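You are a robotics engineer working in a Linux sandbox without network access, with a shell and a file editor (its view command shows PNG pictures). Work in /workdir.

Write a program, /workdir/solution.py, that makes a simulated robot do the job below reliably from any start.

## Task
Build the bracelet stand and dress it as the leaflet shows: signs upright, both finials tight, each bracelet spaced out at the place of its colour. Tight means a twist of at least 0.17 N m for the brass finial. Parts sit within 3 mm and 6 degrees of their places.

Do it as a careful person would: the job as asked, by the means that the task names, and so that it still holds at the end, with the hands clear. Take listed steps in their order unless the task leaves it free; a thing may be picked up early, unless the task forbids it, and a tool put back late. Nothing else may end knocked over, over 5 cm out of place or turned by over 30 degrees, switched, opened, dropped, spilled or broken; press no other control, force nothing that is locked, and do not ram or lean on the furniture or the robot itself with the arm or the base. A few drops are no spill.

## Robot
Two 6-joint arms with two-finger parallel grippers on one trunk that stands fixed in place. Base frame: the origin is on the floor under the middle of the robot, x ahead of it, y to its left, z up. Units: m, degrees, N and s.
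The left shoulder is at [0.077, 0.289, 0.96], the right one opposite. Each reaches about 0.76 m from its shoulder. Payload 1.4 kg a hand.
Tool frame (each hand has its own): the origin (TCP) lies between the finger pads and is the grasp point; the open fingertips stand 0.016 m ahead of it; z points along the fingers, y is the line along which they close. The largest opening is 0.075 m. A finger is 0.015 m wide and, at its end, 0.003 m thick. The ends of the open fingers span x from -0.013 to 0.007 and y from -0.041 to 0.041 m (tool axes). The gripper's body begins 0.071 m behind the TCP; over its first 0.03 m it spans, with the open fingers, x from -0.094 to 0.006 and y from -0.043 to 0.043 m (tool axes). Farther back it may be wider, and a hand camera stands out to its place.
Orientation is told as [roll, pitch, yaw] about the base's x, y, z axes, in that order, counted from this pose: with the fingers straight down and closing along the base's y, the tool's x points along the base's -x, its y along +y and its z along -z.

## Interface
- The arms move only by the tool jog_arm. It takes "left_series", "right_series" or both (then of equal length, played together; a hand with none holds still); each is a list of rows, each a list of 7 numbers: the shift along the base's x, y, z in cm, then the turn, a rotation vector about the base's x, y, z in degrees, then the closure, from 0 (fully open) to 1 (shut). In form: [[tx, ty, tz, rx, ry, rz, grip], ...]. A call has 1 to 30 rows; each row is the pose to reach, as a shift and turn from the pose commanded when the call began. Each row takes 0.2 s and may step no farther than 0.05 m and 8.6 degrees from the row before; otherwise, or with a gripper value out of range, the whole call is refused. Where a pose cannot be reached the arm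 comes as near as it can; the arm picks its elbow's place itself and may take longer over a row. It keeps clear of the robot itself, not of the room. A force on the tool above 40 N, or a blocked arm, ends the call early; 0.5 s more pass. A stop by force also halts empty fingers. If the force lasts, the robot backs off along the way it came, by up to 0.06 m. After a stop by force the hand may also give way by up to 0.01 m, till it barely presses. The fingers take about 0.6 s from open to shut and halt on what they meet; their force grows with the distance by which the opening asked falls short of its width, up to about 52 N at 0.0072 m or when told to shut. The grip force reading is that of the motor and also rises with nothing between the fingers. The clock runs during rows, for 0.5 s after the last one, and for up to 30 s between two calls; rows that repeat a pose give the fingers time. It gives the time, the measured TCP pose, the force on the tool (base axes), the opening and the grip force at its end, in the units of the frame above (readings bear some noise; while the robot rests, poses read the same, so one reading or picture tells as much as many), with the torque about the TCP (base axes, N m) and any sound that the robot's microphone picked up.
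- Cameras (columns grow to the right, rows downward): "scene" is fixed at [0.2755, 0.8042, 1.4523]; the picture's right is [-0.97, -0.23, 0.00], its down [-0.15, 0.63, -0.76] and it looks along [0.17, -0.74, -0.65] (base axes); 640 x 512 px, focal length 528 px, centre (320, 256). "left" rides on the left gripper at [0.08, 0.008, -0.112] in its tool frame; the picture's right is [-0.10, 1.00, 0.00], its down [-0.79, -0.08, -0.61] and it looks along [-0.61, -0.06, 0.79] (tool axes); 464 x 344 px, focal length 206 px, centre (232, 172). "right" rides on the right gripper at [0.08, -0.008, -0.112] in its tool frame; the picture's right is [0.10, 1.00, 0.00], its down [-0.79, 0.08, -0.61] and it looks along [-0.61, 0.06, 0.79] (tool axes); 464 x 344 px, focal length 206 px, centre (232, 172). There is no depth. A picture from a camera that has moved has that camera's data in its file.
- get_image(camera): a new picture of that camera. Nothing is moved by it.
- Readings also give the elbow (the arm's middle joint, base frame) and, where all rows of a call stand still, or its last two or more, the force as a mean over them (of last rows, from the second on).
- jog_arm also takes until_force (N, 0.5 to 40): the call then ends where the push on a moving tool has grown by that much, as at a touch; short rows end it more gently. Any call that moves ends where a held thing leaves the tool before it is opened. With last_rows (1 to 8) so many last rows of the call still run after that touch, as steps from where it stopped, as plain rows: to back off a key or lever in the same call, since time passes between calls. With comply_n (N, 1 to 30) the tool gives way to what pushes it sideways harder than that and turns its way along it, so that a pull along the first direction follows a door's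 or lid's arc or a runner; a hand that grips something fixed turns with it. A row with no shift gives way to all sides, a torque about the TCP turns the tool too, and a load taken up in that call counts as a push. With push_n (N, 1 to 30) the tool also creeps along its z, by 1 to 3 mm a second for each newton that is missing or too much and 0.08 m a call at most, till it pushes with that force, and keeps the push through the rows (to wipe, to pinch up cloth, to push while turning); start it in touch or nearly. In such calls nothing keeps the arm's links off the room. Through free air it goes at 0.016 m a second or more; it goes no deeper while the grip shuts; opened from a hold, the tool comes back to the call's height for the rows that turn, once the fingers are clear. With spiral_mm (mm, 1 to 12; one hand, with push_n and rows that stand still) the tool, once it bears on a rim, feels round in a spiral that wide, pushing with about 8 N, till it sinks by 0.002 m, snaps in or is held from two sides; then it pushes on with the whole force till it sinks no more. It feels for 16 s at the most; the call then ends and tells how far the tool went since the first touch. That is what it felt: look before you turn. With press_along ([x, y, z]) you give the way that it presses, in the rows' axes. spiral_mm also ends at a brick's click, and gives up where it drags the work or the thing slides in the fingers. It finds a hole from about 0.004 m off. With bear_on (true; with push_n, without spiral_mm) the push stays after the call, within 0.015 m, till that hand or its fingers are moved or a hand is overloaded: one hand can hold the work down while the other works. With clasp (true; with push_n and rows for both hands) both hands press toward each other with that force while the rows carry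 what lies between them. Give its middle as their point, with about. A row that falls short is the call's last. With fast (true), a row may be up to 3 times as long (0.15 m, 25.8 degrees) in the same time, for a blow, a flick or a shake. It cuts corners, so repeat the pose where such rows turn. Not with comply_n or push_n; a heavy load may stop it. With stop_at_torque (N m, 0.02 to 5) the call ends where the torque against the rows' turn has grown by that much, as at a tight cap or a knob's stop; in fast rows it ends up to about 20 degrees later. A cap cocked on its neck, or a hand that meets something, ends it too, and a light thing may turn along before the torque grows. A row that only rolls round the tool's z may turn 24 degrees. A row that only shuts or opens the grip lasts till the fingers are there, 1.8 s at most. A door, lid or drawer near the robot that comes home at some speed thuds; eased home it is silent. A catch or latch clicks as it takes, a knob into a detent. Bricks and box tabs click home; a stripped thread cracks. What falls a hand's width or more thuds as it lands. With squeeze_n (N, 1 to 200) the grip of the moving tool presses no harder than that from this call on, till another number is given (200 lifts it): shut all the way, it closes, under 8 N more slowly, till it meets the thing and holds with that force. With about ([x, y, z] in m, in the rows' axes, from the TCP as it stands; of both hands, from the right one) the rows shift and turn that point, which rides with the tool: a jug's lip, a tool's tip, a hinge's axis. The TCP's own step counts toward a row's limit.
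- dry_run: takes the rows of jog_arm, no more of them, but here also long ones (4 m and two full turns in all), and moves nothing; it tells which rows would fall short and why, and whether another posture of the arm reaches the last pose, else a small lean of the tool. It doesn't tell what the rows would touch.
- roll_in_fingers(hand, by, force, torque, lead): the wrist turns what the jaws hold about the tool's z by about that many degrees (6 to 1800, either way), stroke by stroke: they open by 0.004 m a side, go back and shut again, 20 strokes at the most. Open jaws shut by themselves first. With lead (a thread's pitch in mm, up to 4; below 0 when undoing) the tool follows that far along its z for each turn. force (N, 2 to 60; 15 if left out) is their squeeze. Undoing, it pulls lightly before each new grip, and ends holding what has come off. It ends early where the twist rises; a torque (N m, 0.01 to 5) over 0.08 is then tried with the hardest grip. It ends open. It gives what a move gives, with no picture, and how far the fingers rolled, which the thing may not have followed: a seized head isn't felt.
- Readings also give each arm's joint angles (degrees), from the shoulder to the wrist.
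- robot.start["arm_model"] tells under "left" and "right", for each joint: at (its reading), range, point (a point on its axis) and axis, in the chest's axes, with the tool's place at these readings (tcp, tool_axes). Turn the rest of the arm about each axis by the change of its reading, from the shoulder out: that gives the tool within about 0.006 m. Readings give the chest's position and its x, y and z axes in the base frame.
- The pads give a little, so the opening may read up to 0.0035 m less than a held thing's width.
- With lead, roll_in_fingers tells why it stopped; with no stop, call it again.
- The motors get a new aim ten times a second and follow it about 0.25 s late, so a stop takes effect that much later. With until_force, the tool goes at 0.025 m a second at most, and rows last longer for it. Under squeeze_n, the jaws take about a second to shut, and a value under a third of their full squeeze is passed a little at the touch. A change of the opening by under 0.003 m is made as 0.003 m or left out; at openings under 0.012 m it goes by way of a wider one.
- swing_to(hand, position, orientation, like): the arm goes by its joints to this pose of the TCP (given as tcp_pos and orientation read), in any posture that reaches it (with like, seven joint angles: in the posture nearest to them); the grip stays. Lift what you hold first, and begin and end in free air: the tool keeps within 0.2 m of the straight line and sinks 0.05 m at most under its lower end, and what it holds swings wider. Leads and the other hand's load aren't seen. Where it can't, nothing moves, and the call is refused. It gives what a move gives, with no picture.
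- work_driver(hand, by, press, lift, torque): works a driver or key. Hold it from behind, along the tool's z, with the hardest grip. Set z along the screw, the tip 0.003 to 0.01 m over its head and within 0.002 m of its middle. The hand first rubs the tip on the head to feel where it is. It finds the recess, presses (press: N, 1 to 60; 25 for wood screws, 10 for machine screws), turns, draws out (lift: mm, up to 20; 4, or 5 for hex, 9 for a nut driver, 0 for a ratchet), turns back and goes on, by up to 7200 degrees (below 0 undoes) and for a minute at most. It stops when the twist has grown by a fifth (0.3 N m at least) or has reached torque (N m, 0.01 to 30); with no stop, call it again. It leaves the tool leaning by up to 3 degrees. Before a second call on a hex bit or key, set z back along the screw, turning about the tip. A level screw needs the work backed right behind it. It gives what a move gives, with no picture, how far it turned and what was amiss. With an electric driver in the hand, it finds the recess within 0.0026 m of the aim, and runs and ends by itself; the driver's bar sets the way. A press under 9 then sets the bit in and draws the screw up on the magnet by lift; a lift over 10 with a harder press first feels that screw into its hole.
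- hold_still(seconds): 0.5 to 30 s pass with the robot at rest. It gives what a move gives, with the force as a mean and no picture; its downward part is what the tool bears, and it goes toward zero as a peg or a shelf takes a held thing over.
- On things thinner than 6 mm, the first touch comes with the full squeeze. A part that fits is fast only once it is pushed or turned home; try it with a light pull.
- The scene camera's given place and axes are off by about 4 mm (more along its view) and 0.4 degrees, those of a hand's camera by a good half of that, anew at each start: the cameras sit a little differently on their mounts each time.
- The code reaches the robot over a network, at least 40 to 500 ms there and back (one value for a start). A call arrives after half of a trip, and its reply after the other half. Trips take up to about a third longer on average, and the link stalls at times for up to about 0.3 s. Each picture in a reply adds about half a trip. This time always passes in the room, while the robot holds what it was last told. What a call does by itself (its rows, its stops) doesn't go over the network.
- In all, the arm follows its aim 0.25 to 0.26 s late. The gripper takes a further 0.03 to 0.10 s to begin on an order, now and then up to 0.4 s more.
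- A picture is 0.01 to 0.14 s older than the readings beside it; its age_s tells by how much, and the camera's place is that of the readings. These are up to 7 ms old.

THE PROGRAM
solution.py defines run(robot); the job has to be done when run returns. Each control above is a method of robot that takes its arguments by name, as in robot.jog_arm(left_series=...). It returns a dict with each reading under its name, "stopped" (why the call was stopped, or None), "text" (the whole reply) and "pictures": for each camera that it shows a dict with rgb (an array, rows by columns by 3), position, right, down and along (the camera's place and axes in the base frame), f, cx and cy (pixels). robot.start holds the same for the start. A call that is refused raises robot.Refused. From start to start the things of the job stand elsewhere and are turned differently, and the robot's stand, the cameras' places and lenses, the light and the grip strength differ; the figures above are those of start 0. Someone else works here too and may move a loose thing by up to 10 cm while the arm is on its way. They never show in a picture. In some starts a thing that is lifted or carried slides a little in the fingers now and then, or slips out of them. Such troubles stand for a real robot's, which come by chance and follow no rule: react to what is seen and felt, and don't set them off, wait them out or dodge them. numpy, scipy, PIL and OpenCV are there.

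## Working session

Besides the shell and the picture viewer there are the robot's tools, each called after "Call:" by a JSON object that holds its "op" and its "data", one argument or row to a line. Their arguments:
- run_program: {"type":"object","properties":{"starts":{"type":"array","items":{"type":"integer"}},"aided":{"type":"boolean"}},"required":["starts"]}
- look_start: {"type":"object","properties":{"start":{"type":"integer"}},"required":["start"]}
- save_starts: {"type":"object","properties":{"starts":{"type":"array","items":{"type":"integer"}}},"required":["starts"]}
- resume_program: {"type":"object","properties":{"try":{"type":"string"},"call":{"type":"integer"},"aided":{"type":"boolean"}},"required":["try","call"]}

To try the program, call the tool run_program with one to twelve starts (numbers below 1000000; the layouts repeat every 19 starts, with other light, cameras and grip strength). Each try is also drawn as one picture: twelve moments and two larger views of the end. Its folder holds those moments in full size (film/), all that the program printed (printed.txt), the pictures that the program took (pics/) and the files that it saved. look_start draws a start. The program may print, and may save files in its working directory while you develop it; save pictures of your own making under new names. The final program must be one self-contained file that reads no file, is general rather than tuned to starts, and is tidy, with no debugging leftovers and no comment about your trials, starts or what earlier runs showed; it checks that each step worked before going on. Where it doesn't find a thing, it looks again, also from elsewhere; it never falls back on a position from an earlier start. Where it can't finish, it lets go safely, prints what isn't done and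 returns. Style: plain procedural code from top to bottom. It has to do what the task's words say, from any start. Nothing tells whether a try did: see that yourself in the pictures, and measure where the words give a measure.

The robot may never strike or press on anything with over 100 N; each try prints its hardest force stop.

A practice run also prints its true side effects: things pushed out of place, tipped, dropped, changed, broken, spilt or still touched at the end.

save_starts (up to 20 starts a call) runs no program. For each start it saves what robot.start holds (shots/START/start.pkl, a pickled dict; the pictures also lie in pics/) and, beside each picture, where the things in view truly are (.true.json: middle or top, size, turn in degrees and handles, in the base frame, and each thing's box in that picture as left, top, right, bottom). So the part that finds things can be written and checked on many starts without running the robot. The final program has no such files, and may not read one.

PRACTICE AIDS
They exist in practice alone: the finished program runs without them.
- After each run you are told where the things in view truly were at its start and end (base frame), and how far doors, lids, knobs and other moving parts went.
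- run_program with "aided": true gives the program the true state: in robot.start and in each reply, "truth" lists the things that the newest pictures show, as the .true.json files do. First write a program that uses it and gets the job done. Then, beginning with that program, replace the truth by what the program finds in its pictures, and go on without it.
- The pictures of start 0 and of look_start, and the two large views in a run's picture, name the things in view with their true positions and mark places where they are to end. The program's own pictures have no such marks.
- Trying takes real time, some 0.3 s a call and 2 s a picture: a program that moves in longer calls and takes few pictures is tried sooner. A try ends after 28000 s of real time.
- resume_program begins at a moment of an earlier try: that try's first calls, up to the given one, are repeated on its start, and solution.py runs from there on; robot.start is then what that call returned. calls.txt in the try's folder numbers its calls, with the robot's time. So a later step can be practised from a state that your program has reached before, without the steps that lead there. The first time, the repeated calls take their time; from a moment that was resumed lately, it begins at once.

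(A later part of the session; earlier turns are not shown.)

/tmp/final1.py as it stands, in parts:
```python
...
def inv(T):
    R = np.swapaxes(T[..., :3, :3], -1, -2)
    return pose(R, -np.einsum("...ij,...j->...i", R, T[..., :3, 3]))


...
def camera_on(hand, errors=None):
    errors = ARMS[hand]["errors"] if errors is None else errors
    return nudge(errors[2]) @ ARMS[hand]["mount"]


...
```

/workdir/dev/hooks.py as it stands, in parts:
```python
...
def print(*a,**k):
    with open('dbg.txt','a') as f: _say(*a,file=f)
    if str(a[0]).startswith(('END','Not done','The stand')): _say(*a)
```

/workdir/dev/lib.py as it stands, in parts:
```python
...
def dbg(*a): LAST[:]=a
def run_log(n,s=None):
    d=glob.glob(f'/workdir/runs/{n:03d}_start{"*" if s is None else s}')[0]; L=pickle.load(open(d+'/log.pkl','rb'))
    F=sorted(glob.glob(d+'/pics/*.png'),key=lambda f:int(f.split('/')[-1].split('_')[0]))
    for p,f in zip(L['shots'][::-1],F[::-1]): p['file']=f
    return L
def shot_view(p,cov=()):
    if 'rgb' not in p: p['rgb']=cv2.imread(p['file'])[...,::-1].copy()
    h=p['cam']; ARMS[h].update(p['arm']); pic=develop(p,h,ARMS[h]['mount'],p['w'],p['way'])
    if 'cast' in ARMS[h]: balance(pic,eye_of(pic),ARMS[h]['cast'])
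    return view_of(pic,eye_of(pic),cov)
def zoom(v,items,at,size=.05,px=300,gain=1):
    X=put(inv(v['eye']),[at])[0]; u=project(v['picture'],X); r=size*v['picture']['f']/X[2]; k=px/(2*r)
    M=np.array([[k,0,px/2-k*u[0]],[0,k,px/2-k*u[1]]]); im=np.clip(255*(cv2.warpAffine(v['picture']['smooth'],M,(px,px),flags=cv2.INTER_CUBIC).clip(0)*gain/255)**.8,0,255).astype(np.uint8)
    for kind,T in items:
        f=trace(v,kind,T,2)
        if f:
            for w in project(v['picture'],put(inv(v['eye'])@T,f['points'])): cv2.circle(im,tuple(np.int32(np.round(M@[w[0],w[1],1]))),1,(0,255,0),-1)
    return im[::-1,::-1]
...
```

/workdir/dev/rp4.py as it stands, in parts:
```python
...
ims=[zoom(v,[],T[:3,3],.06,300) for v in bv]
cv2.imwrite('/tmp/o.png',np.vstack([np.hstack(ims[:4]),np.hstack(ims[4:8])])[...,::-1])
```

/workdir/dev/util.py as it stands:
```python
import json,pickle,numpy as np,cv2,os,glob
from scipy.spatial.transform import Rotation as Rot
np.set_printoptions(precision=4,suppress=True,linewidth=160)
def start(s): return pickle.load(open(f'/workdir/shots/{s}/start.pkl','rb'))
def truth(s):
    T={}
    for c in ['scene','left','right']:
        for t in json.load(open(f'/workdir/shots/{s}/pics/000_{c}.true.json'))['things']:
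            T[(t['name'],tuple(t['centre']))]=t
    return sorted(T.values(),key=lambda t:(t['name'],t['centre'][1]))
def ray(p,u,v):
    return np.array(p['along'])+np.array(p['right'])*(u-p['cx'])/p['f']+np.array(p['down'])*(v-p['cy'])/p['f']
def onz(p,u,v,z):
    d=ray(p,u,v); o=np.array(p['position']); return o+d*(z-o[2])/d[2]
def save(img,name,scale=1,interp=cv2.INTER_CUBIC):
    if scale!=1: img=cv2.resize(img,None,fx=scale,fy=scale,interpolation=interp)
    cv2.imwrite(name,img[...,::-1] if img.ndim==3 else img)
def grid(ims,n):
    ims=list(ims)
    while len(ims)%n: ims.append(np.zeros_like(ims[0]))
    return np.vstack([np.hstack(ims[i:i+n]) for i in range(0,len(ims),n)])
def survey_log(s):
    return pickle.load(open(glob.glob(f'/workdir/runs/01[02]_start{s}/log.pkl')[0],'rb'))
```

Call:
{"op": "run_program", "data": {
  "starts": [144,146,147,148,149,150,151]
}}

```text
start 144: the program ran to its end; ended at 2872 s after 1082 calls; force stops 0; side effects: none; picture: runs/070_start144/film.png
truly, at the start (base frame, m): weighted stand base middle [0.418, 0.103, 0.754], turned 86.0 degrees; short oak post middle [0.555, 0.3, 0.809], turned -90.0 degrees; square brass collar middle [0.464, 0.305, 0.744], turned -80.0 degrees; velvet bar middle [0.574, 0.528, 0.763], turned 79.0 degrees; tall oak post middle [0.555, 0.36, 0.852], turned -90.0 degrees; square brass collar middle [0.691, 0.242, 0.744], turned -92.0 degrees; velvet bar middle [0.457, -0.215, 0.763], turned -91.0 degrees; sign plate middle [0.56, -0.145, 0.773], turned -90.0 degrees; sign plate middle [0.6, -0.145, 0.773], turned -90.0 degrees; sign plate middle [0.52, -0.145, 0.773], turned -90.0 degrees; wide laced bracelet middle [0.261, -0.267, 0.75], turned -180.0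 degrees; wide laced bracelet middle [0.347, 0.264, 0.778], turned -75.0 degrees; wide laced bracelet middle [0.273, 0.53, 0.772], turned 178.0 degrees; wide laced bracelet middle [0.347, -0.064, 0.75], turned -157.0 degrees; wide laced bracelet middle [0.335, 0.311, 0.778], turned -75.0 degrees; wide laced bracelet middle [0.417, 0.6, 0.75], turned -12.0 degrees
truly, at the end (base frame, m): weighted stand base middle [0.382, 0.024, 0.754], turned -90.0 degrees; square brass collar middle [0.352, 0.024, 0.772], turned -90.0 degrees; velvet bar middle [0.352, 0.024, 0.84], turned -90.0 degrees; tall oak post middle [0.449, 0.024, 0.852], turned -90.0 degrees; velvet bar middle [0.448, 0.024, 0.925], turned 90.0 degrees; sign plate middle [0.297, 0.023, 0.773], turned -90.0 degrees; sign plate middle [0.297, -0.041, 0.773], turned -89.0 degrees; wide laced bracelet middle [0.351, -0.02, 0.833], turned 90.0 degrees; wide laced bracelet middle [0.353, -0.065, 0.833], turned 91.0 degrees; wide laced bracelet middle [0.449, 0.115, 0.918], turned -91.0 degrees; wide laced bracelet middle [0.45, 0.068, 0.918], turned 90.0 degrees; wide laced bracelet middle [0.448, -0.022, 0.918], turned -90.0 degrees; wide laced bracelet middle [0.448, -0.066, 0.918], turned 90.0 degrees; brass finial middle [0.449, 0.024, 0.958], turned -37.0 degrees; bangle tray middle [0.329, 0.334, 0.748], turned -75.0 degrees
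The stand is built and dressed.
END calls 1082 cpu 214

start 146: the program ran to its end; ended at 3509 s after 1257 calls; force stops 0; side effects: none; picture: runs/070_start146/film.png
truly, at the start (base frame, m): weighted stand base middle [0.398, 0.117, 0.754], turned 104.0 degrees; short oak post middle [0.555, 0.3, 0.809], turned -90.0 degrees; square brass collar middle [0.725, 0.489, 0.744], turned -170.0 degrees; velvet bar middle [0.643, 0.275, 0.763], turned -97.0 degrees; tall oak post middle [0.555, 0.36, 0.852], turned -90.0 degrees; square brass collar middle [0.482, 0.308, 0.744], turned 173.0 degrees; velvet bar middle [0.444, -0.348, 0.763], turned -73.0 degrees; sign plate middle [0.56, -0.145, 0.773], turned -90.0 degrees; sign plate middle [0.6, -0.145, 0.773], turned -90.0 degrees; sign plate middle [0.52, -0.145, 0.773], turned -90.0 degrees; wide laced bracelet middle [0.326, -0.207, 0.778], turned -92.0 degrees; wide laced bracelet middle [0.41, 0.319, 0.75], turned -15.0 degrees; wide laced bracelet middle [0.458, 0.42, 0.75], turned 91.0 degrees; wide laced bracelet middle [0.441, -0.107, 0.75], turned 97.0 degrees; wide laced bracelet middle [0.263, 0.407, 0.75], turned -179.0 degrees; wide laced bracelet middle [0.31, 0.581, 0.75], turned 10.0 degrees
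truly, at the end (base frame, m): weighted stand base middle [0.378, 0.037, 0.754], turned -91.0 degrees; short oak post middle [0.347, 0.038, 0.809], turned -91.0 degrees; square brass collar middle [0.444, 0.037, 0.772], turned 89.0 degrees; velvet bar middle [0.443, 0.036, 0.925], turned 89.0 degrees; tall oak post middle [0.444, 0.036, 0.852], turned -91.0 degrees; velvet bar middle [0.347, 0.038, 0.84], turned 89.0 degrees; wide laced bracelet middle [0.326, -0.207, 0.778], turned -92.0 degrees; wide laced bracelet middle [0.41, 0.319, 0.75], turned -15.0 degrees; wide laced bracelet middle [0.458, 0.42, 0.75], turned 91.0 degrees; wide laced bracelet middle [0.441, -0.107, 0.75], turned 97.0 degrees; wide laced bracelet middle [0.263, 0.407, 0.75], turned -179.0 degrees; wide laced bracelet middle [0.31, 0.581, 0.75], turned 10.0 degrees; wide laced bracelet middle [0.328, -0.159, 0.778], turned -92.0 degrees; wide laced bracelet middle [0.333, -0.38, 0.75], turned -162.0 degrees; brass finial middle [0.492, -0.372, 0.751], turned 86.0 degrees; brass finial middle [0.408, 0.049, 0.779], turned -79.0 degrees
Not done: finial, finial, yellow bracelet, teal bracelet, purple bracelet, orange bracelet, white bracelet, red bracelet, blue bracelet, green bracelet
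END calls 1257 cpu 671

start 147: the program ran to its end; ended at 2844 s after 1092 calls; force stops 0; side effects: none; picture: runs/070_start147/film.png
truly, at the start (base frame, m): weighted stand base middle [0.462, -0.028, 0.754], turned -93.0 degrees; short oak post middle [0.505, 0.2, 0.809], turned -90.0 degrees; square brass collar middle [0.527, 0.123, 0.744], turned 81.0 degrees; velvet bar middle [0.414, 0.377, 0.763], turned -92.0 degrees; tall oak post middle [0.505, 0.26, 0.852], turned -90.0 degrees; square brass collar middle [0.617, 0.362, 0.744], turned 33.0 degrees; velvet bar middle [0.382, -0.334, 0.763], turned -91.0 degrees; sign plate middle [0.51, -0.245, 0.773], turned -90.0 degrees; sign plate middle [0.55, -0.245, 0.773], turned -90.0 degrees; sign plate middle [0.47, -0.245, 0.773], turned -90.0 degrees; wide laced bracelet middle [0.285, -0.324, 0.778], turned -90.0 degrees; wide laced bracelet middle [0.259, 0.051, 0.75], turned 97.0 degrees; wide laced bracelet middle [0.298, 0.337, 0.778], turned -88.0 degrees; wide laced bracelet middle [0.251, -0.077, 0.75], turned 101.0 degrees; wide laced bracelet middle [0.417, 0.146, 0.75], turned 131.0 degrees; wide laced bracelet middle [0.297, 0.385, 0.778], turned -88.0 degrees
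truly, at the end (base frame, m): weighted stand base middle [0.414, -0.01, 0.754], turned -91.0 degrees; square brass collar middle [0.384, -0.01, 0.772], turned 88.0 degrees; velvet bar middle [0.385, -0.01, 0.84], turned 89.0 degrees; tall oak post middle [0.48, -0.011, 0.852], turned -91.0 degrees; square brass collar middle [0.481, -0.011, 0.772], turned -1.0 degrees; velvet bar middle [0.48, -0.011, 0.925], turned 89.0 degrees; sign plate middle [0.329, 0.055, 0.773], turned -91.0 degrees; sign plate middle [0.329, -0.009, 0.773], turned -91.0 degrees; sign plate middle [0.327, -0.073, 0.773], turned -91.0 degrees; wide laced bracelet middle [0.386, 0.082, 0.833], turned 89.0 degrees; wide laced bracelet middle [0.385, 0.035, 0.833], turned 88.0 degrees; wide laced bracelet middle [0.382, -0.054, 0.833], turned 88.0 degrees; wide laced bracelet middle [0.382, -0.099, 0.833], turned -91.0 degrees; wide laced bracelet middle [0.48, 0.078, 0.918], turned 90.0 degrees; wide laced bracelet middle [0.48, 0.034, 0.918], turned 88.0 degrees; wide laced bracelet middle [0.478, -0.056, 0.918], turned -91.0 degrees
The stand is built and dressed.
END calls 1092 cpu 177

start 148: the program ran to its end; ended at 2395 s after 941 calls; force stops 0; side effects: none; picture: runs/070_start148/film.png
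truly, at the start (base frame, m): weighted stand base middle [0.379, 0.055, 0.754], turned 83.0 degrees; short oak post middle [0.505, 0.25, 0.809], turned -90.0 degrees; square brass collar middle [0.595, 0.199, 0.744], turned 131.0 degrees; velvet bar middle [0.4, 0.379, 0.763], turned -83.0 degrees; tall oak post middle [0.505, 0.31, 0.852], turned -90.0 degrees; square brass collar middle [0.631, 0.423, 0.744], turned -110.0 degrees; velvet bar middle [0.413, -0.214, 0.763], turned -95.0 degrees; sign plate middle [0.51, -0.195, 0.773], turned -90.0 degrees; sign plate middle [0.55, -0.195, 0.773], turned -90.0 degrees; sign plate middle [0.47, -0.195, 0.773], turned -90.0 degrees; wide laced bracelet middle [0.285, -0.29, 0.778], turned -76.0 degrees; wide laced bracelet middle [0.209, 0.176, 0.75], turned -179.0 degrees; wide laced bracelet middle [0.285, 0.374, 0.778], turned -90.0 degrees; wide laced bracelet middle [0.322, -0.117, 0.75], turned 130.0 degrees; wide laced bracelet middle [0.285, 0.326, 0.778], turned -90.0 degrees; wide laced bracelet middle [0.286, 0.512, 0.75], turned 148.0 degrees
truly, at the end (base frame, m): weighted stand base middle [0.368, 0.048, 0.754], turned -88.0 degrees; velvet bar middle [0.337, 0.047, 0.84], turned 91.0 degrees; tall oak post middle [0.433, 0.05, 0.852], turned -90.0 degrees; square brass collar middle [0.434, 0.05, 0.772], turned -179.0 degrees; velvet bar middle [0.433, 0.05, 0.925], turned -90.0 degrees; sign plate middle [0.283, -0.018, 0.773], turned -88.0 degrees; wide laced bracelet middle [0.337, 0.093, 0.833], turned 91.0 degrees; wide laced bracelet middle [0.338, 0.003, 0.833], turned 91.0 degrees; wide laced bracelet middle [0.338, -0.042, 0.833], turned -89.0 degrees; wide laced bracelet middle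 [0.433, 0.14, 0.918], turned 92.0 degrees; wide laced bracelet middle [0.434, 0.094, 0.918], turned 91.0 degrees; wide laced bracelet middle [0.434, 0.005, 0.918], turned -88.0 degrees; wide laced bracelet middle [0.435, -0.039, 0.918], turned 92.0 degrees; brass finial middle [0.337, 0.047, 0.873], turned -138.0 degrees; brass finial middle [0.433, 0.05, 0.958], turned 90.0 degrees; bangle tray middle [0.285, 0.35, 0.748], turned -90.0 degrees
The stand is built and dressed.
END calls 941 cpu 144

start 149: the program ran to its end; ended at 3014 s after 1225 calls; force stops 0; side effects: none; picture: runs/070_start149/film.png
truly, at the start (base frame, m): weighted stand base middle [0.444, 0.105, 0.754], turned -91.0 degrees; short oak post middle [0.555, 0.3, 0.809], turned -90.0 degrees; square brass collar middle [0.425, 0.263, 0.744], turned -108.0 degrees; velvet bar middle [0.631, 0.044, 0.763], turned 91.0 degrees; tall oak post middle [0.555, 0.36, 0.852], turned -90.0 degrees; square brass collar middle [0.676, 0.394, 0.744], turned -43.0 degrees; velvet bar middle [0.599, -0.37, 0.763], turned -86.0 degrees; sign plate middle [0.56, -0.145, 0.773], turned -90.0 degrees; sign plate middle [0.6, -0.145, 0.773], turned -90.0 degrees; sign plate middle [0.52, -0.145, 0.773], turned -90.0 degrees; wide laced bracelet middle [0.287, -0.144, 0.75], turned 91.0 degrees; wide laced bracelet middle [0.3, 0.286, 0.778], turned -99.0 degrees; wide laced bracelet middle [0.466, 0.392, 0.75], turned 112.0 degrees; wide laced bracelet middle [0.284, 0.003, 0.75], turned -81.0 degrees; wide laced bracelet middle [0.307, 0.334, 0.778], turned -99.0 degrees; wide laced bracelet middle [0.389, 0.547, 0.75], turned 70.0 degrees
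truly, at the end (base frame, m): weighted stand base middle [0.383, 0.017, 0.754], turned -89.0 degrees; square brass collar middle [0.353, 0.017, 0.772], turned 90.0 degrees; velvet bar middle [0.449, 0.018, 0.925], turned 92.0 degrees; velvet bar middle [0.353, 0.017, 0.84], turned 91.0 degrees; sign plate middle [0.296, 0.079, 0.773], turned -89.0 degrees; sign plate middle [0.297, 0.015, 0.773], turned -89.0 degrees; sign plate middle [0.298, -0.049, 0.773], turned -89.0 degrees; wide laced bracelet middle [0.351, 0.107, 0.833], turned 91.0 degrees; wide laced bracelet middle [0.353, 0.062, 0.833], turned -89.0 degrees; wide laced bracelet middle [0.354, -0.027, 0.833], turned 92.0 degrees; wide laced bracelet middle [0.356, -0.074, 0.833], turned -88.0 degrees; wide laced bracelet middle [0.447, 0.108, 0.918], turned 92.0 degrees; wide laced bracelet middle [0.449, 0.064, 0.918], turned 92.0 degrees; wide laced bracelet middle [0.45, -0.027, 0.918], turned 91.0 degrees; wide laced bracelet middle [0.451, -0.071, 0.918], turned 90.0 degrees; brass finial middle [0.449, 0.018, 0.958], turned 153.0 degrees
The stand is built and dressed.
END calls 1225 cpu 207

start 150: the program ran to its end; ended at 3016 s after 1149 calls; force stops 0; side effects: none; picture: runs/070_start150/film.png
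truly, at the start (base frame, m): weighted stand base middle [0.477, 0.057, 0.754], turned -166.0 degrees; short oak post middle [0.605, 0.25, 0.809], turned -90.0 degrees; square brass collar middle [0.67, 0.04, 0.744], turned -85.0 degrees; velvet bar middle [0.484, 0.409, 0.763], turned 89.0 degrees; tall oak post middle [0.605, 0.31, 0.852], turned -90.0 degrees; square brass collar middle [0.552, 0.323, 0.744], turned -20.0 degrees; velvet bar middle [0.51, -0.279, 0.763], turned -84.0 degrees; sign plate middle [0.61, -0.195, 0.773], turned -90.0 degrees; sign plate middle [0.65, -0.195, 0.773], turned -90.0 degrees; sign plate middle [0.57, -0.195, 0.773], turned -90.0 degrees; wide laced bracelet middle [0.387, -0.266, 0.778], turned -81.0 degrees; wide laced bracelet middle [0.371, 0.234, 0.778], turned -100.0 degrees; wide laced bracelet middle [0.387, 0.329, 0.778], turned -100.0 degrees; wide laced bracelet middle [0.373, -0.171, 0.778], turned -81.0 degrees; wide laced bracelet middle [0.379, 0.282, 0.778], turned -100.0 degrees; wide laced bracelet middle [0.384, 0.48, 0.75], turned 22.0 degrees
truly, at the end (base frame, m): weighted stand base middle [0.409, 0.001, 0.754], turned -91.0 degrees; square brass collar middle [0.475, 0.001, 0.772], turned 179.0 degrees; velvet bar middle [0.378, 0.002, 0.84], turned -91.0 degrees; tall oak post middle [0.475, 0.001, 0.852], turned -91.0 degrees; velvet bar middle [0.474, 0.0, 0.925], turned 89.0 degrees; sign plate middle [0.323, 0.067, 0.773], turned -90.0 degrees; sign plate middle [0.322, 0.003, 0.773], turned -91.0 degrees; sign plate middle [0.322, -0.062, 0.773], turned -91.0 degrees; wide laced bracelet middle [0.379, 0.091, 0.833], turned -91.0 degrees; wide laced bracelet middle [0.379, 0.048,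 0.833], turned -91.0 degrees; wide laced bracelet middle [0.38, -0.042, 0.833], turned 89.0 degrees; wide laced bracelet middle [0.379, -0.087, 0.833], turned -91.0 degrees; wide laced bracelet middle [0.474, 0.091, 0.918], turned 89.0 degrees; wide laced bracelet middle [0.477, 0.046, 0.918], turned 90.0 degrees; wide laced bracelet middle [0.475, -0.044, 0.918], turned -90.0 degrees; wide laced bracelet middle [0.474, -0.088, 0.918], turned -90.0 degrees
The stand is built and dressed.
END calls 1149 cpu 187

start 151: the program ran to its end; ended at 2716 s after 1029 calls; force stops 0; side effects: none; picture: runs/070_start151/film.png
truly, at the start (base frame, m): weighted stand base middle [0.386, 0.06, 0.754], turned -15.0 degrees; short oak post middle [0.555, 0.25, 0.809], turned -90.0 degrees; square brass collar middle [0.698, 0.395, 0.744], turned -1.0 degrees; velvet bar middle [0.463, 0.364, 0.763], turned -92.0 degrees; tall oak post middle [0.555, 0.31, 0.852], turned -90.0 degrees; square brass collar middle [0.663, 0.233, 0.744], turned -162.0 degrees; velvet bar middle [0.423, -0.312, 0.763], turned 95.0 degrees; sign plate middle [0.56, -0.195, 0.773], turned -90.0 degrees; sign plate middle [0.6, -0.195, 0.773], turned -90.0 degrees; sign plate middle [0.52, -0.195, 0.773], turned -90.0 degrees; wide laced bracelet middle [0.314, -0.321, 0.778], turned -101.0 degrees; wide laced bracelet middle [0.363, 0.236, 0.772], turned 170.0 degrees; wide laced bracelet middle [0.338, 0.347, 0.778], turned -102.0 degrees; wide laced bracelet middle [0.353, -0.121, 0.75], turned 31.0 degrees; wide laced bracelet middle [0.328, 0.3, 0.778], turned -102.0 degrees; wide laced bracelet middle [0.382, 0.55, 0.75], turned 95.0 degrees
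truly, at the end (base frame, m): weighted stand base middle [0.369, 0.029, 0.754], turned -90.0 degrees; square brass collar middle [0.435, 0.029, 0.772], turned -90.0 degrees; velvet bar middle [0.339, 0.029, 0.84], turned 89.0 degrees; tall oak post middle [0.435, 0.029, 0.852], turned -92.0 degrees; square brass collar middle [0.339, 0.03, 0.772], turned 89.0 degrees; velvet bar middle [0.434, 0.028, 0.925], turned -92.0 degrees; sign plate middle [0.283, 0.093, 0.773], turned -91.0 degrees; sign plate middle [0.283, 0.029, 0.773], turned -90.0 degrees; sign plate middle [0.283, -0.035, 0.773], turned -90.0 degrees; wide laced bracelet middle [0.341, 0.076, 0.833], turned 90.0 degrees; wide laced bracelet middle [0.337, -0.015, 0.833], turned 89.0 degrees; wide laced bracelet middle [0.336, -0.06, 0.833], turned -91.0 degrees; wide laced bracelet middle [0.436, 0.119, 0.918], turned 90.0 degrees; wide laced bracelet middle [0.435, 0.074, 0.918], turned 88.0 degrees; wide laced bracelet middle [0.432, -0.017, 0.918], turned -92.0 degrees; wide laced bracelet middle [0.43, -0.061, 0.918], turned 88.0 degrees
The stand is built and dressed.
END calls 1029 cpu 163
```

```bash
cd /workdir/runs; grep -n "step finial" 070_start146/dbg.txt | head -3; awk '/step finial/{f=1} f' 070_start146/dbg.txt | cut -c1-190 | head -130; cat ../dev/src/pc_screw.py
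```

```text
266:@ 27 step finial call 473 shot 129 cpu 97
274:@ 28 step finial call 486 shot 132 cpu 99
303:@ 30 step finial call 529 shot 145 cpu 109
@ 27 step finial call 473 shot 129 cpu 97
  take finial 1 ('right', 6) [0.553 -0.294 0.751] tool z [0.500 0.006 -0.866]
  seen [-0.7 -0.4 -0.1 0.0 0.0 0.0] 0.5103
  seen [0.9 0.6 0.0 0.0 -0.0 0.0] 0.5305
  at [-0.1 -0.2 -0.1 0.1 -0.0 -0.0]
  width 0.0238 0.024
  hold [-0.0 0.0 -0.0 0.0 0.0 0.0] 0.5693 0.5693 0.0238
finial: the right arm was stopped: stopped in row 6 (right hand): the held thing left the tool; the commanded pose is now the measured one
@ 28 step finial call 486 shot 132 cpu 99
  LOST finial 1 [0.557 -0.199 0.842]
     fits leaning 0.63 upturned 0.62 upturned 0.62 upturned 0.62
  candidate finial 1 0.6759 caught [0.551 -0.196 0.754] -> 0.6203 upturned [0.549 -0.196 0.752]
  FOUND finial 1 upturned [0.549 -0.196 0.752] axes x [-0.988 0.154 0.000] z [-0.000 0.000 -1.000]
  take finial 2 ('right', 7) [0.702 -0.257 0.751] tool z [0.643 0.014 -0.766]
  seen [-0.7 0.4 -0.1 0.0 -0.0 0.0] 0.551
  seen [0.4 -0.9 0.0 -0.0 0.0 -0.0] 0.4933
  at [0.0 -0.8 0.4 0.1 -0.1 -0.2]
  width 0.024 0.024
  hold [0.0 0.0 -0.0 0.0 -0.0 0.0] 0.4783 0.4783 0.024
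@ 29 hover finial call 509 shot 141 cpu 105
  hold [0.0 0.0 -0.0 0.0 -0.0 0.0] 0.4653 0.4653 0.024
  base [0.3 -0.4 -0.1 -0.0 -0.0 -0.0] 0.8333 15
  mate [-0.1 -0.5 -0.1 0.0 0.1 -0.6] 0.683
  ways [1.3 1.2 1.3 1.2]
  catch [-1.000 -1.000] [-4.3 -1.5 -3.4]
     .. [-2.8 -1.0 -6.8] [11.0 -10.6 -0.1]
     .. [7.9 8.3 -5.8] [10.8 -10.5 -0.3]
     .. [7.7 9.6 -6.2] [11.1 0.5 -0.2]
     .. [0.9 4.6 -9.4] [0.264 0.378 0.442]
  sunk [-0.4 -0.7 -0.3 -0.2 -0.0 0.1]
  hold [0.0 0.0 -0.0 0.0 -0.0 0.0] 0.4807 0.4807 0.024
  base [0.0 0.1 0.1 0.0 -0.0 0.1] 0.8333 15
  mate [-0.1 0.7 0.4 -0.2 0.1 -0.1] 0.632
  pull [-1.9 -0.4 10.6 -0.4 0.3 0.1] 0.6543 0.2314
  park finial 2 right 0 upright [0.495 -0.375]
  hold [-0.0 -0.0 -0.3 -0.0 -0.2 -0.0] 0.4518 0.4456 0.024
  down [0.2 1.1 -0.6 -0.0 -0.0 -0.0]
@ 30 step finial call 529 shot 145 cpu 109
  park finial 1 right 22 None [0.320 -0.476]
  take finial 1 ('right', 22) [0.549 -0.196 0.751] tool z [-0.037 0.340 -0.940]
  seen [-0.6 0.1 0.0 0.0 -0.0 0.1] 0.7499
  seen [-0.8 0.1 0.0 0.0 -0.0 0.1] 0.6009
  at [-0.8 0.0 -1.3 -0.0 0.2 -0.1]
  width 0.0238 0.024
  hold [-0.0 0.0 -0.0 0.0 -0.0 0.0] 0.5577 0.5577 0.0238
  hold [-0.0 0.0 0.0 0.0 -0.0 0.0] 0.5684 0.5684 0.0238
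  down [-1.2 2.1 -4.7 0.8 0.4 0.1]
@ 31 step finial call 544 shot 149 cpu 135
     fits leaning 0.60 leaning 0.58 leaning 0.53 upright 0.53
  candidate finial 1 0.5482 upright [0.318 -0.466 0.750] -> 0.5993 leaning [0.316 -0.466 0.753]
  FOUND finial 1 leaning [0.316 -0.466 0.753] axes x [0.465 0.751 0.469] z [-0.560 -0.160 0.813]
  take finial 1 ('right', 0) [0.315 -0.467 0.754] tool z [0.078 0.100 -0.992]
  seen [1.0 -0.8 0.0 0.0 -0.0 0.1] 0.481
  seen [0.1 0.0 0.0 0.0 0.0 0.1] 0.4609
  at [-1.2 0.2 -0.5 0.0 -0.0 0.1]
  width 0.0211 0.024
  hold [0.4 -0.0 1.2 -0.0 0.1 -0.0] 0.4052 0.3039 0.0211
@ 32 hover finial call 568 shot 158 cpu 141
  hold [0.7 -0.0 -0.1 0.0 0.1 -0.0] 0.2863 0.2565 0.0211
  base [0.0 0.0 0.0 0.0 0.0 0.0] 0.4333 57
  mate [0.1 -0.1 -0.1 -0.3 0.2 -0.4] 0.48
  ways [1.9 inf 1.8 inf]
  catch [-1.000 1.000] [-1.9 -0.0 3.3]
     .. [-1.1 -0.1 2.2] [-11.8 -10.6 0.3]
     .. [6.8 -13.0 2.3] [-11.9 -10.0 0.2]
     .. [17.7 -14.7 -5.7] [-11.7 -1.2 1.1]
  hold [-0.0 -0.0 -0.0 0.0 -0.0 -0.0] 0.4248 0.4248 0.0211
  base [0.0 0.0 0.0 0.0 0.0 0.0] 0.1525 56
  mate [-0.7 -0.3 0.0 -0.7 0.2 -0.2] 0.6154
  pull [-1.0 -1.8 7.0 -0.5 0.3 -0.0] 0.619 0.4973
@ 33 hover finial call 581 shot 161 cpu 141
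  hold [0.0 -0.0 -0.0 0.0 0.0 -0.0] 0.3683 0.3683 0.0211
  base [0.0 0.0 0.0 0.0 0.0 0.0] 0.5088 54
  mate [-0.8 0.2 -0.1 0.6 0.2 -0.4] 0.4922
  ways [1.8 2.5 1.8 inf]
  catch [1.000 1.000] [3.2 2.1 -3.9]
     .. [1.4 2.4 -4.9] [-10.9 10.9 -0.1]
     .. [-4.6 -8.5 -4.2] [-10.2 10.6 0.4]
     .. [-2.8 -13.5 -2.3] [-11.4 -0.5 0.7]
     .. [0.4 -7.1 -6.0] [-0.833 -0.171 0.643]
  sunk [-0.4 1.5 3.4 0.6 -0.4 0.4]
  tighten left [30.0 -11.7 -53.3 -95.0]
  base [-0.0 0.6 0.1 0.0 -0.0 0.1] 0.7 7
  mate [-0.1 0.9 -0.0 -0.3 0.0 -0.2] 0.7369
finial: it isn't between the fingers
@ 34 step finial call 603 shot 163 cpu 142
  stayed finial 1 [-0.7 5.9 -0.1 -0.0 -0.0 0.0] 0.1172
     fits leaning 0.76 leaning 0.74 upturned 0.58 upright 0.56
  candidate finial 1 0.5752 upright [0.455 0.031 0.778] -> 0 upright [0.455 0.031 0.778]
     fits leaning 0.62 leaning 0.58 leaning 0.57 upturned 0.54
  candidate finial 1 0.5255 upright [0.411 0.050 0.778] -> 0.6174 leaning [0.409 0.052 0.789]
  FOUND finial 1 leaning [0.409 0.052 0.789] axes x [0.858 0.512 -0.045] z [-0.347 0.641 0.685]
finial: the finial 1 is out of reach
@ 35 step finial call 615 shot 169 cpu 175
     fits leaning 0.56 leaning 0.54 upright 0.54 leaning 0.53
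  candidate finial 1 0.5459 upright [0.409 0.046 0.778] -> 0.5396 upright [0.409 0.046 0.778]
  FOUND finial 1 upright [0.409 0.046 0.778] axes x [0.974 -0.228 -0.000] z [0.000 -0.000 1.000]
finial: the finial 1 is out of reach
@ 36 step finial call 621 shot 172 cpu 217
     fits caught 0.55 leaning 0.55 leaning 0.51 leaning 0.50
  candidate finial 1 0.5499 caught [0.409 0.051 0.782] -> 0.3776 upright [0.410 0.048 0.778]
     fits upright 0.41 leaning 0.39 upturned 0.37 upright 0.36
  candidate finial 1 0.4002 upturned [0.337 0.010 0.780] -> 0.4133 upright [0.338 0.002 0.778]
     fits leaning 0.60 leaning 0.56 leaning 0.51 upright 0.48
  candidate finial 1 0.3725 lying [0.457 0.045 0.780] -> 0 lying [0.457 0.045 0.780]
     fits leaning 0.76 leaning 0.75 leaning 0.68 upright 0.40
  candidate finial 1 0.387 upturned [0.348 0.047 0.780] -> 0.1006 upturned [0.365 0.048 0.780]
     fits leaning 0.75 leaning 0.59 leaning 0.55 lying 0.39
  candidate finial 1 0.37 lying [0.335 0.038 0.780] -> 0.1606 upright [0.326 0.037 0.778]
     fits leaning 0.22 leaning 0.20 lying 0.16 leaning 0.05
  candidate finial 1 0.202 lying [0.439 0.404 0.752] -> 0.1596 lying [0.440 0.404 0.752]
     fits leaning 0.24 leaning 0.19 leaning 0.18 lying -0.14
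  candidate finial 1 0.3 leaning [0.520 0.048 0.759] -> -0.1432 lying [0.512 0.021 0.752]
     fits leaning 0.33 leaning 0.20 lying -0.09 leaning -0.11
  candidate finial 1 0.3 leaning [0.524 0.100 0.759] -> -0.09341 lying [0.500 0.117 0.752]
     fits leaning 0.25 leaning -0.09 lying -0.12 leaning -0.13
  candidate finial 1 0.3 leaning [0.524 0.152 0.759] -> -0.1245 lying [0.510 0.148 0.752]
  FOUND finial 1 upright [0.338 0.002 0.778] axes x [0.998 -0.055 0.000] z [-0.000 -0.000 1.000]
finial: the finial 1 is out of reach
@ 37 step finial call 712 shot 213 cpu 288
     fits leaning 0.51 leaning 0.50 leaning 0.49 lying 0.39
  candidate finial 1 0.4215 lying [0.452 0.047 0.780] -> 0 lying [0.452 0.047 0.780]
     fits leaning 0.72 leaning 0.68 leaning 0.56 upturned 0.39
  candidate finial 1 0.3576 upright [0.339 0.035 0.778] -> 0 upright [0.339 0.035 0.778]
     fits leaning 0.49 leaning 0.48 upturned 0.38 upturned 0.37
  candidate finial 1 0.3496 upturned [0.367 0.046 0.780] -> 0.3813 upturned [0.367 0.046 0.780]
     fits leaning 0.53 leaning 0.52 leaning 0.52 upturned 0.46
  candidate finial 1 0.4465 upturned [0.407 0.051 0.780] -> 0.3368 upturned [0.407 0.051 0.780]
     fits leaning 0.15 leaning 0.15 leaning 0.14 lying 0.13
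  candidate finial 1 0.2389 lying [0.439 0.406 0.752] -> 0.1301 lying [0.439 0.403 0.752]


# ---------------------------------------------------------------- screwing a finial on

TURNING_GRASP = pinches(spin(), 0, -8, (35,), 24)[0]
THREAD_LENGTH, THREAD_PITCH = 0.0053, 0.0008
# The twist asked for, and the most that the joints' friction adds to its reading (N m).
TIGHT, TWIST_FRICTION = 0.17, 0.1


def is_fast(robot, hand, mate):
    """Try with a light pull whether the held finial is on its thread: then it hardly rises, or its bar rises with it."""
    relax(robot, hand)
    start, bar = held_pose(hand), anchor(robot, hand, mate) @ THINGS[mate]["pose"]
    carry(robot, hand, moved(start, 0.011 * UP), 0.004)
    views, lift = [glance(robot, hand, mate)], held_pose(hand) @ inv(start)
    stayed, rose = [closeness("bar", refine("bar", T, views, [1, 1, 0.5, 1, 1, 1], 3)[0], views) for T in (bar, lift @ bar)]
    dbg("pull", off(held_pose(hand), start), stayed, rose)
    if fast := (held_pose(hand) - start)[2, 3] < 0.004 or rose > max(stayed + 0.08, 0.4):
        sink(robot, hand, start, 4)
    return fast


def set_on_stud(robot, hand, P, step, mate):
    """Set a finial on its stud. Tells whether the thread took it; one that drops right down belongs on the other post."""
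    goal, finial = anchor(robot, hand, mate) @ P, THINGS[ARMS[hand]["held"]]
    height = sink(robot, hand, goal, 3) if enter_mouth(robot, hand, goal, step) > 0.002 else step["depth"]
    if abs(height - THREAD_LENGTH) < 0.002 or is_fast(robot, hand, mate):
        return True
    if height < THREAD_LENGTH:
        finial["misfit"] = step["post"]
    return False


def about_stud(goal, height, yaws):
    """Poses of a finial that stands so high above its place, at these turns."""
    return moved(goal @ pose(rot(np.asarray(yaws, float)[:, None] * UP)), height * UP)


def stroke_of(hand, goal, name, mate):
    """The longest run of turns, clockwise from above, through which the hand can follow a finial."""
    yaws = np.arange(180, -181, -5)
    q = joints_for(hand, about_stud(goal, 0.0, yaws) @ TURNING_GRASP[0])
    fine = np.maximum(strain(q), strain(joints_for(hand, about_stud(goal, 0.045, yaws) @ TURNING_GRASP[0]))) < 1.1
    fine[fine] = arm_room(hand, q[fine], 0.04, [name], [mate]) > 0.006
    longest = max(np.split(np.arange(len(yaws)), np.nonzero(~fine)[0]), key=len)
    return yaws[longest[fine[longest]]]


def turn_on_stud(robot, hand, goal, count, yaw, force=0.0):
    """Turn the hand about the stud to that yaw, bearing down with that force on a finial that has had so many turns."""
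    now, height = yaw_of(inv(goal) @ held_pose(hand)), max(THREAD_LENGTH - THREAD_PITCH * count, 0) + 0.0005
    yaws = np.linspace(now, yaw, int(abs(yaw - now) / 6.5) + 3)[1:]
    press(robot, hand, about_stud(goal, height, yaws), np.tile(force * DOWNWARD, (len(yaws), 1)), (0, 0, -0.011))


def tighten(robot, step, mate):
    """Screw a finial down, stroke by stroke, till it has twice resisted with more than the twist that is asked for."""
    finial, P = THINGS[step["by"]], THINGS["base"]["pose"] @ step["place"]
    hand, yaws = max([(hand, stroke_of(hand, P, step["by"], mate)) for hand in SIDE], key=lambda stroke: len(stroke[1]))
    if len(yaws) < 8:
        raise RuntimeError("no room to turn it")
    arm, stops = ARMS[hand], np.linspace(yaws[0], yaws[-1], len(yaws) // 12 + 2)
    dbg("tighten", hand, stops)
    approach(robot, hand, 0.04, about_stud(P, 0.045, stops)[0] @ TURNING_GRASP[0])
    goal, arm["hold"] = anchor(robot, hand, mate) @ P, inv(TURNING_GRASP[0])
    carry(robot, hand, about_stud(goal, THREAD_LENGTH, stops)[0], 0.006)
    while step["resisted"] < 2:
        turn_on_stud(robot, hand, goal, step["turns"], stops[0])
        grip(robot, hand, 0.0, 45)
        if abs(arm["width"] - 0.024) > 0.004:
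            finial["state"] = "guessed"
            grip(robot, hand, 0.04)
            glide(robot, hand, moved(tool_of(hand), LIFT))
            raise RuntimeError("it isn't between the fingers")
        if step["turns"] > 13:
            step["turns"] = 6.0
            if not is_fast(robot, hand, mate):
                finial.update(state="held", misfit=step["post"])
                arm["held"], arm["grasp"] = step["by"], TURNING_GRASP
                glide(robot, hand, moved(tool_of(hand), LIFT / 2))
            raise RuntimeError("it doesn't get tight")
        for start, stop in zip(stops, stops[1:]) if step["turns"] > 4.5 else [stops[[0, -1]]]:
            if step["resisted"] < 2:
                step["turns"] += (start - stop) / 360
                turn_on_stud(robot, hand, goal, step["turns"], stop, 1)
                step["resisted"] += step["turns"] > 5.5 and arm["twist"] > TIGHT + TWIST_FRICTION
                dbg("   turn", step["turns"], off(held_pose(hand), about_stud(goal, 0, [stop])[0]), arm["twist"])
        relax(robot, hand)
        grip(robot, hand, 0.04)
    glide(robot, hand, moved(tool_of(hand), LIFT))
```

View /workdir/runs/070_start146/film.png

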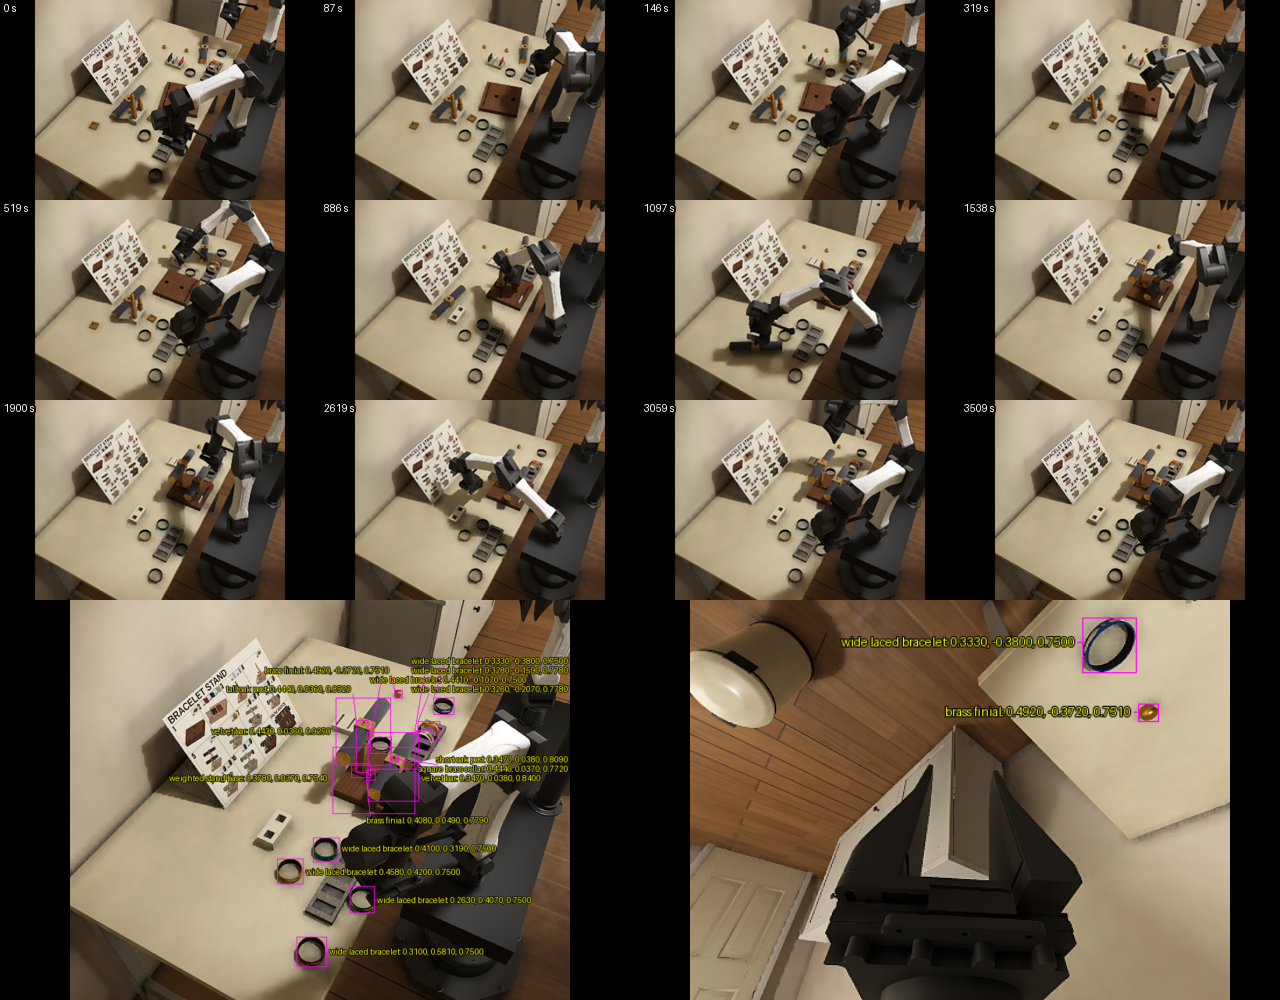

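```bash
cd /workdir/dev && export OMP_NUM_THREADS=1 OPENBLAS_NUM_THREADS=1 && rm -f /tmp/o.png && python - <<'E'
from lib import *
L=run_log(70,146); ims=[]
for i in [135,136,137,146,147,148,149,150,151,152,153,154,155,156,157,158,159,160,161,162]:
    p=L['shots'][i]; v=shot_view(p); t=p['things']['finial 1']
    at=(v['eye']@inv(camera_on(p['cam']))@p['hold'])[:3,3] if t['state']=='held' else np.array([.549,-.196,.752]) if i<147 else np.array([.316,-.466,.753])
    im=np.ascontiguousarray(zoom(v,[],at,.028,270)); cv2.putText(im,'%d %s'%(i,t['state']),(3,14),0,.5,(255,0,0)); ims.append(im)
save(grid(ims,5),'/tmp/o.png')
E
cd ../runs; python - <<'E'
import glob,re,numpy as np,collections
R=collections.defaultdict(list); S=[]; P=[]
for f in sorted(glob.glob('/workdir/runs/0[67]*_start*/dbg.txt')):
    kind=None; L=open(f).read().split('\n'); run=f.split('/')[-2][1:].replace('_start',':'); fin=False
    for i,l in enumerate(L):
        if l.startswith('  take'): kind=re.sub(r' \d$','',l.split('take ')[1].split(' (')[0]).split()[-1]
        elif l.startswith('@') and 'face' in l: kind='base'
        elif l.startswith('  width') and kind: w=l.split(); R[kind,w[2]].append(float(w[1])*1000)
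        if l.startswith('@'): fin='hover finial' in l
        if fin and l.startswith('  sunk'):
            nxt=[x.split()[0] for x in L[i+1:i+6] if x.strip()]; S.append((float(l.split('[')[1].split()[2]),nxt[0],run))
        if l.startswith('  pull'): P.append((l.split('[')[1].split()[2],l.split()[-2:],run))
for k in sorted(R): v=np.sort(R[k]); print(k,len(v),v[:5].round(1),v[-4:].round(1))
print('accepted by height',sorted(s[0] for s in S if s[1]=='tighten'))
print('others',sorted(s[0] for s in S if s[1]!='tighten'))
print([p for p in P if float(p[0])<9 or float(p[1][1])>float(p[1][0])])
E
```

```text
('bar', '0.0275') 5 [27.2 27.3 27.3 27.4 27.4] [27.3 27.3 27.4 27.4]
('bar', '0.044') 16 [44.2 44.4 44.4 44.4 44.4] [50.2 50.4 50.6 50.8]
('bar', '0.046') 159 [45.6 45.6 45.6 45.6 45.6] [46. 46. 46. 46.]
('bar', '0.0635') 4 [ 0.  63.3 63.4 63.4] [ 0.  63.3 63.4 63.4]
('base', '0.0275') 15 [27.3 27.3 27.3 27.3 27.3] [27.5 27.5 27.5 27.6]
('base', '0.0635') 79 [ 0.   3.  63.2 63.2 63.3] [63.6 63.6 63.6 63.6]
('bracelet', '0.006') 15 [4.8 5.  5.3 6.5 6.7] [7.1 7.1 7.2 7.6]
('bracelet', '0.0195') 15 [19.6 19.6 19.6 19.6 19.6] [19.7 19.7 19.7 19.7]
('bracelet', '0.0275') 2 [27.4 27.4] [27.4 27.4]
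('bracelet', '0.0635') 36 [ 3.1  3.2 63.3 63.3 63.3] [63.6 63.6 63.6 63.6]
('bracelet', '0.065') 912 [19.5 64.4 64.4 64.5 64.5] [67.1 67.1 67.1 67.9]
('collar', '0.04') 171 [38.7 38.7 38.7 38.8 38.8] [39.3 39.3 39.4 39.4]
('collar', '0.0635') 3 [63.4 63.5 63.6] [63.4 63.5 63.6]
('finial', '0.024') 169 [21.1 23.4 23.4 23.5 23.5] [24.2 24.2 24.3 24.4]
('post', '0.02') 136 [18.9 18.9 18.9 18.9 18.9] [19.3 19.4 19.4 19.4]
('sign', '0.054') 206 [52.7 52.7 52.8 52.8 52.8] [53.1 53.1 53.1 53.2]
accepted by height [-4.7, -1.4, -1.0, -0.2, 3.4, 3.4, 3.7, 3.7, 3.9, 3.9, 4.0, 4.0, 4.0, 4.2, 4.3, 4.3, 4.3, 4.4, 4.4, 4.4, 4.5, 4.5, 4.5, 4.5, 4.5, 4.6, 4.6, 4.6, 4.7, 4.7, 4.7, 4.7, 4.7, 4.7, 4.7, 4.7, 4.7, 4.8, 4.8, 4.8, 4.8, 4.8, 4.9, 5.0, 5.0, 5.0, 5.0, 5.0, 5.0, 5.0, 5.1, 5.1, 5.1, 5.2, 5.2, 5.2, 5.2, 5.2, 5.2, 5.2, 5.2, 5.2, 5.2, 5.2, 5.2, 5.3, 5.3, 5.4, 5.4, 5.4, 5.4, 5.4, 5.4, 5.5, 5.5, 5.5, 5.5, 5.6, 5.6, 5.6, 5.6, 5.6, 5.6, 5.6, 5.6, 5.7, 5.7, 5.7, 5.7, 5.7, 5.7, 5.7, 5.7, 5.7, 5.7, 5.7, 5.7, 5.8, 5.8, 5.8, 5.8, 5.8, 5.8, 5.9, 5.9, 5.9, 6.0, 6.0, 6.0, 6.0, 6.0, 6.0, 6.1, 6.1, 6.1, 6.1, 6.1, 6.1, 6.1, 6.2, 6.2, 6.2, 6.2, 6.3, 6.5, 6.5, 6.6, 6.7, 6.7, 6.9, 7.2]
others [-18.7, -18.5, -17.9, -14.1, -13.5, -2.3, -2.0, -2.0, -1.9, -1.7, -1.5, -1.4, -1.4, -1.4, -1.3, -1.0, -1.0, -1.0, -0.9, -0.9, -0.7, -0.6, -0.6, -0.5, -0.4, -0.4, -0.4, -0.4, -0.4, -0.3, -0.3, -0.3, -0.3, -0.2, -0.2, -0.2, -0.2, -0.0, 0.0, 0.0, 0.1, 0.1, 0.2, 0.2, 0.6, 1.0, 1.2, 1.5, 1.7]
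[('7.3', ['0.696', '0.2675'], '61:63'), ('0.8', ['0.1495', '0.1417'], '61:69'), ('7.7', ['0.7268', '0.3272'], '62:58'), ('7.5', ['0.5484', '0.246'], '62:65'), ('7.9', ['0.5904', '0.3178'], '62:68'), ('0.6', ['0.4737', '0.7434'], '62:73'), ('-1.6', ['0.2863', '0.2831'], '62:73'), ('8.5', ['0.6757', '0.3215'], '63:100'), ('7.7', ['0.6658', '0.3228'], '63:101'), ('7.3', ['0.6802', '0.1965'], '63:103'), ('7.8', ['0.6722', '0.3528'], '63:106'), ('7.6', ['0.7146', '0.3504'], '64:107'), ('7.5', ['0.5585', '0.3249'], '64:108'), ('8.5', ['0.6475', '0.3229'], '65:115'), ('8.5', ['0.6638', '0.3063'], '65:120'), ('1.8', ['0.2094', '0.1018'], '66:122'), ('7.4', ['0.5004', '0.2647'], '66:122'), ('7.2', ['0.6059', '0.1699'], '66:122'), ('6.6', ['0.622', '0.1134'], '66:122'), ('5.7', ['0.6065', '0.2383'], '66:122'), ('5.6', ['0.6362', '0.2659'], '66:122'), ('5.7', ['0.3962', '0.1987'], '66:122'), ('7.4', ['0.2295', '0.2289'], '66:122'), ('5.1', ['0.6405', '0.1621'], '66:122'), ('5.9', ['0.444', '0.1495'], '66:122'), ('6.5', ['0.3877', '0.2937'], '66:122'), ('4.3', ['0.2902', '0.2722'], '66:122'), ('4.9', ['0.2972', '0.2986'], '66:122'), ('7.1', ['0.01183', '-0.02001'], '66:122'), ('6.3', ['-0.01887', '0.06867'], '66:122'), ('6.5', ['-0.02606', '0.05098'], '66:122'), ('5.8', ['0.04591', '0.04106'], '66:122'), ('8.5', ['0.6414', '0.1953'], '66:122'), ('4.8', ['0.3807', '0.2408'], '66:122'), ('4.6', ['0.5181', '0.2835'], '66:122'), ('7.8', ['-0.00699', '-0.01824'], '66:122'), ('8.0', ['-0.02705', '0.03598'], '66:122'), ('5.7', ['0.0239', '0.06074'], '66:122'), ('6.8', ['-0.02451', '0.1143'], '66:122'), ('7.4', ['0.5115', '0.2706'], '66:122'), ('8.3', ['0.01332', '-0.02883'], '66:122'), ('7.1', ['0.01791', '0.06623'], '66:122'), ('5.9', ['0.01891', '0.07689'], '66:122'), ('6.4', ['0.05222',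 '0.08774'], '66:122'), ('5.1', ['0.361', '0.2652'], '66:122'), ('8.7', ['-0.01895', '-0.006068'], '66:122'), ('6.4', ['-0.03387', '0.0707'], '66:122'), ('6.0', ['0.06001', '0.01244'], '66:122'), ('6.1', ['-0.01723', '0.09069'], '66:122'), ('4.4', ['0.622', '0.2679'], '66:122'), ('8.0', ['0.6939', '0.1996'], '66:122'), ('7.2', ['0.3648', '0.1784'], '66:122'), ('6.9', ['-0.006897', '-0.00657'], '66:122'), ('5.6', ['-0.01869', '0.07669'], '66:122'), ('6.2', ['0.01904', '0.06353'], '66:122'), ('5.3', ['0.02291', '0.04585'], '66:122'), ('7.7', ['0.7582', '0.342'], '66:125'), ('7.1', ['0.6344', '0.3991'], '66:126'), ('8.5', ['0.7601', '0.3441'], '66:127'), ('6.8', ['0.7084', '0.3142'], '67:128'), ('8.9', ['0.7075', '0.2751'], '67:130'), ('8.5', ['0.7496', '0.2278'], '67:131'), ('8.2', ['0.7123', '0.2608'], '68:135'), ('7.4', ['0.7209', '0.2753'], '68:140'), ('8.1', ['0.6424', '0.2186'], '69:136'), ('8.4', ['0.6961', '0.2316'], '69:142'), ('7.8', ['0.6174', '0.2415'], '69:145'), ('7.0', ['0.619', '0.4973'], '70:146'), ('8.4', ['0.6409', '0.281'], '70:147'), ('8.2', ['0.5127', '0.2393'], '70:149'), ('5.4', ['0.7245', '0.3081'], '70:150')]
```

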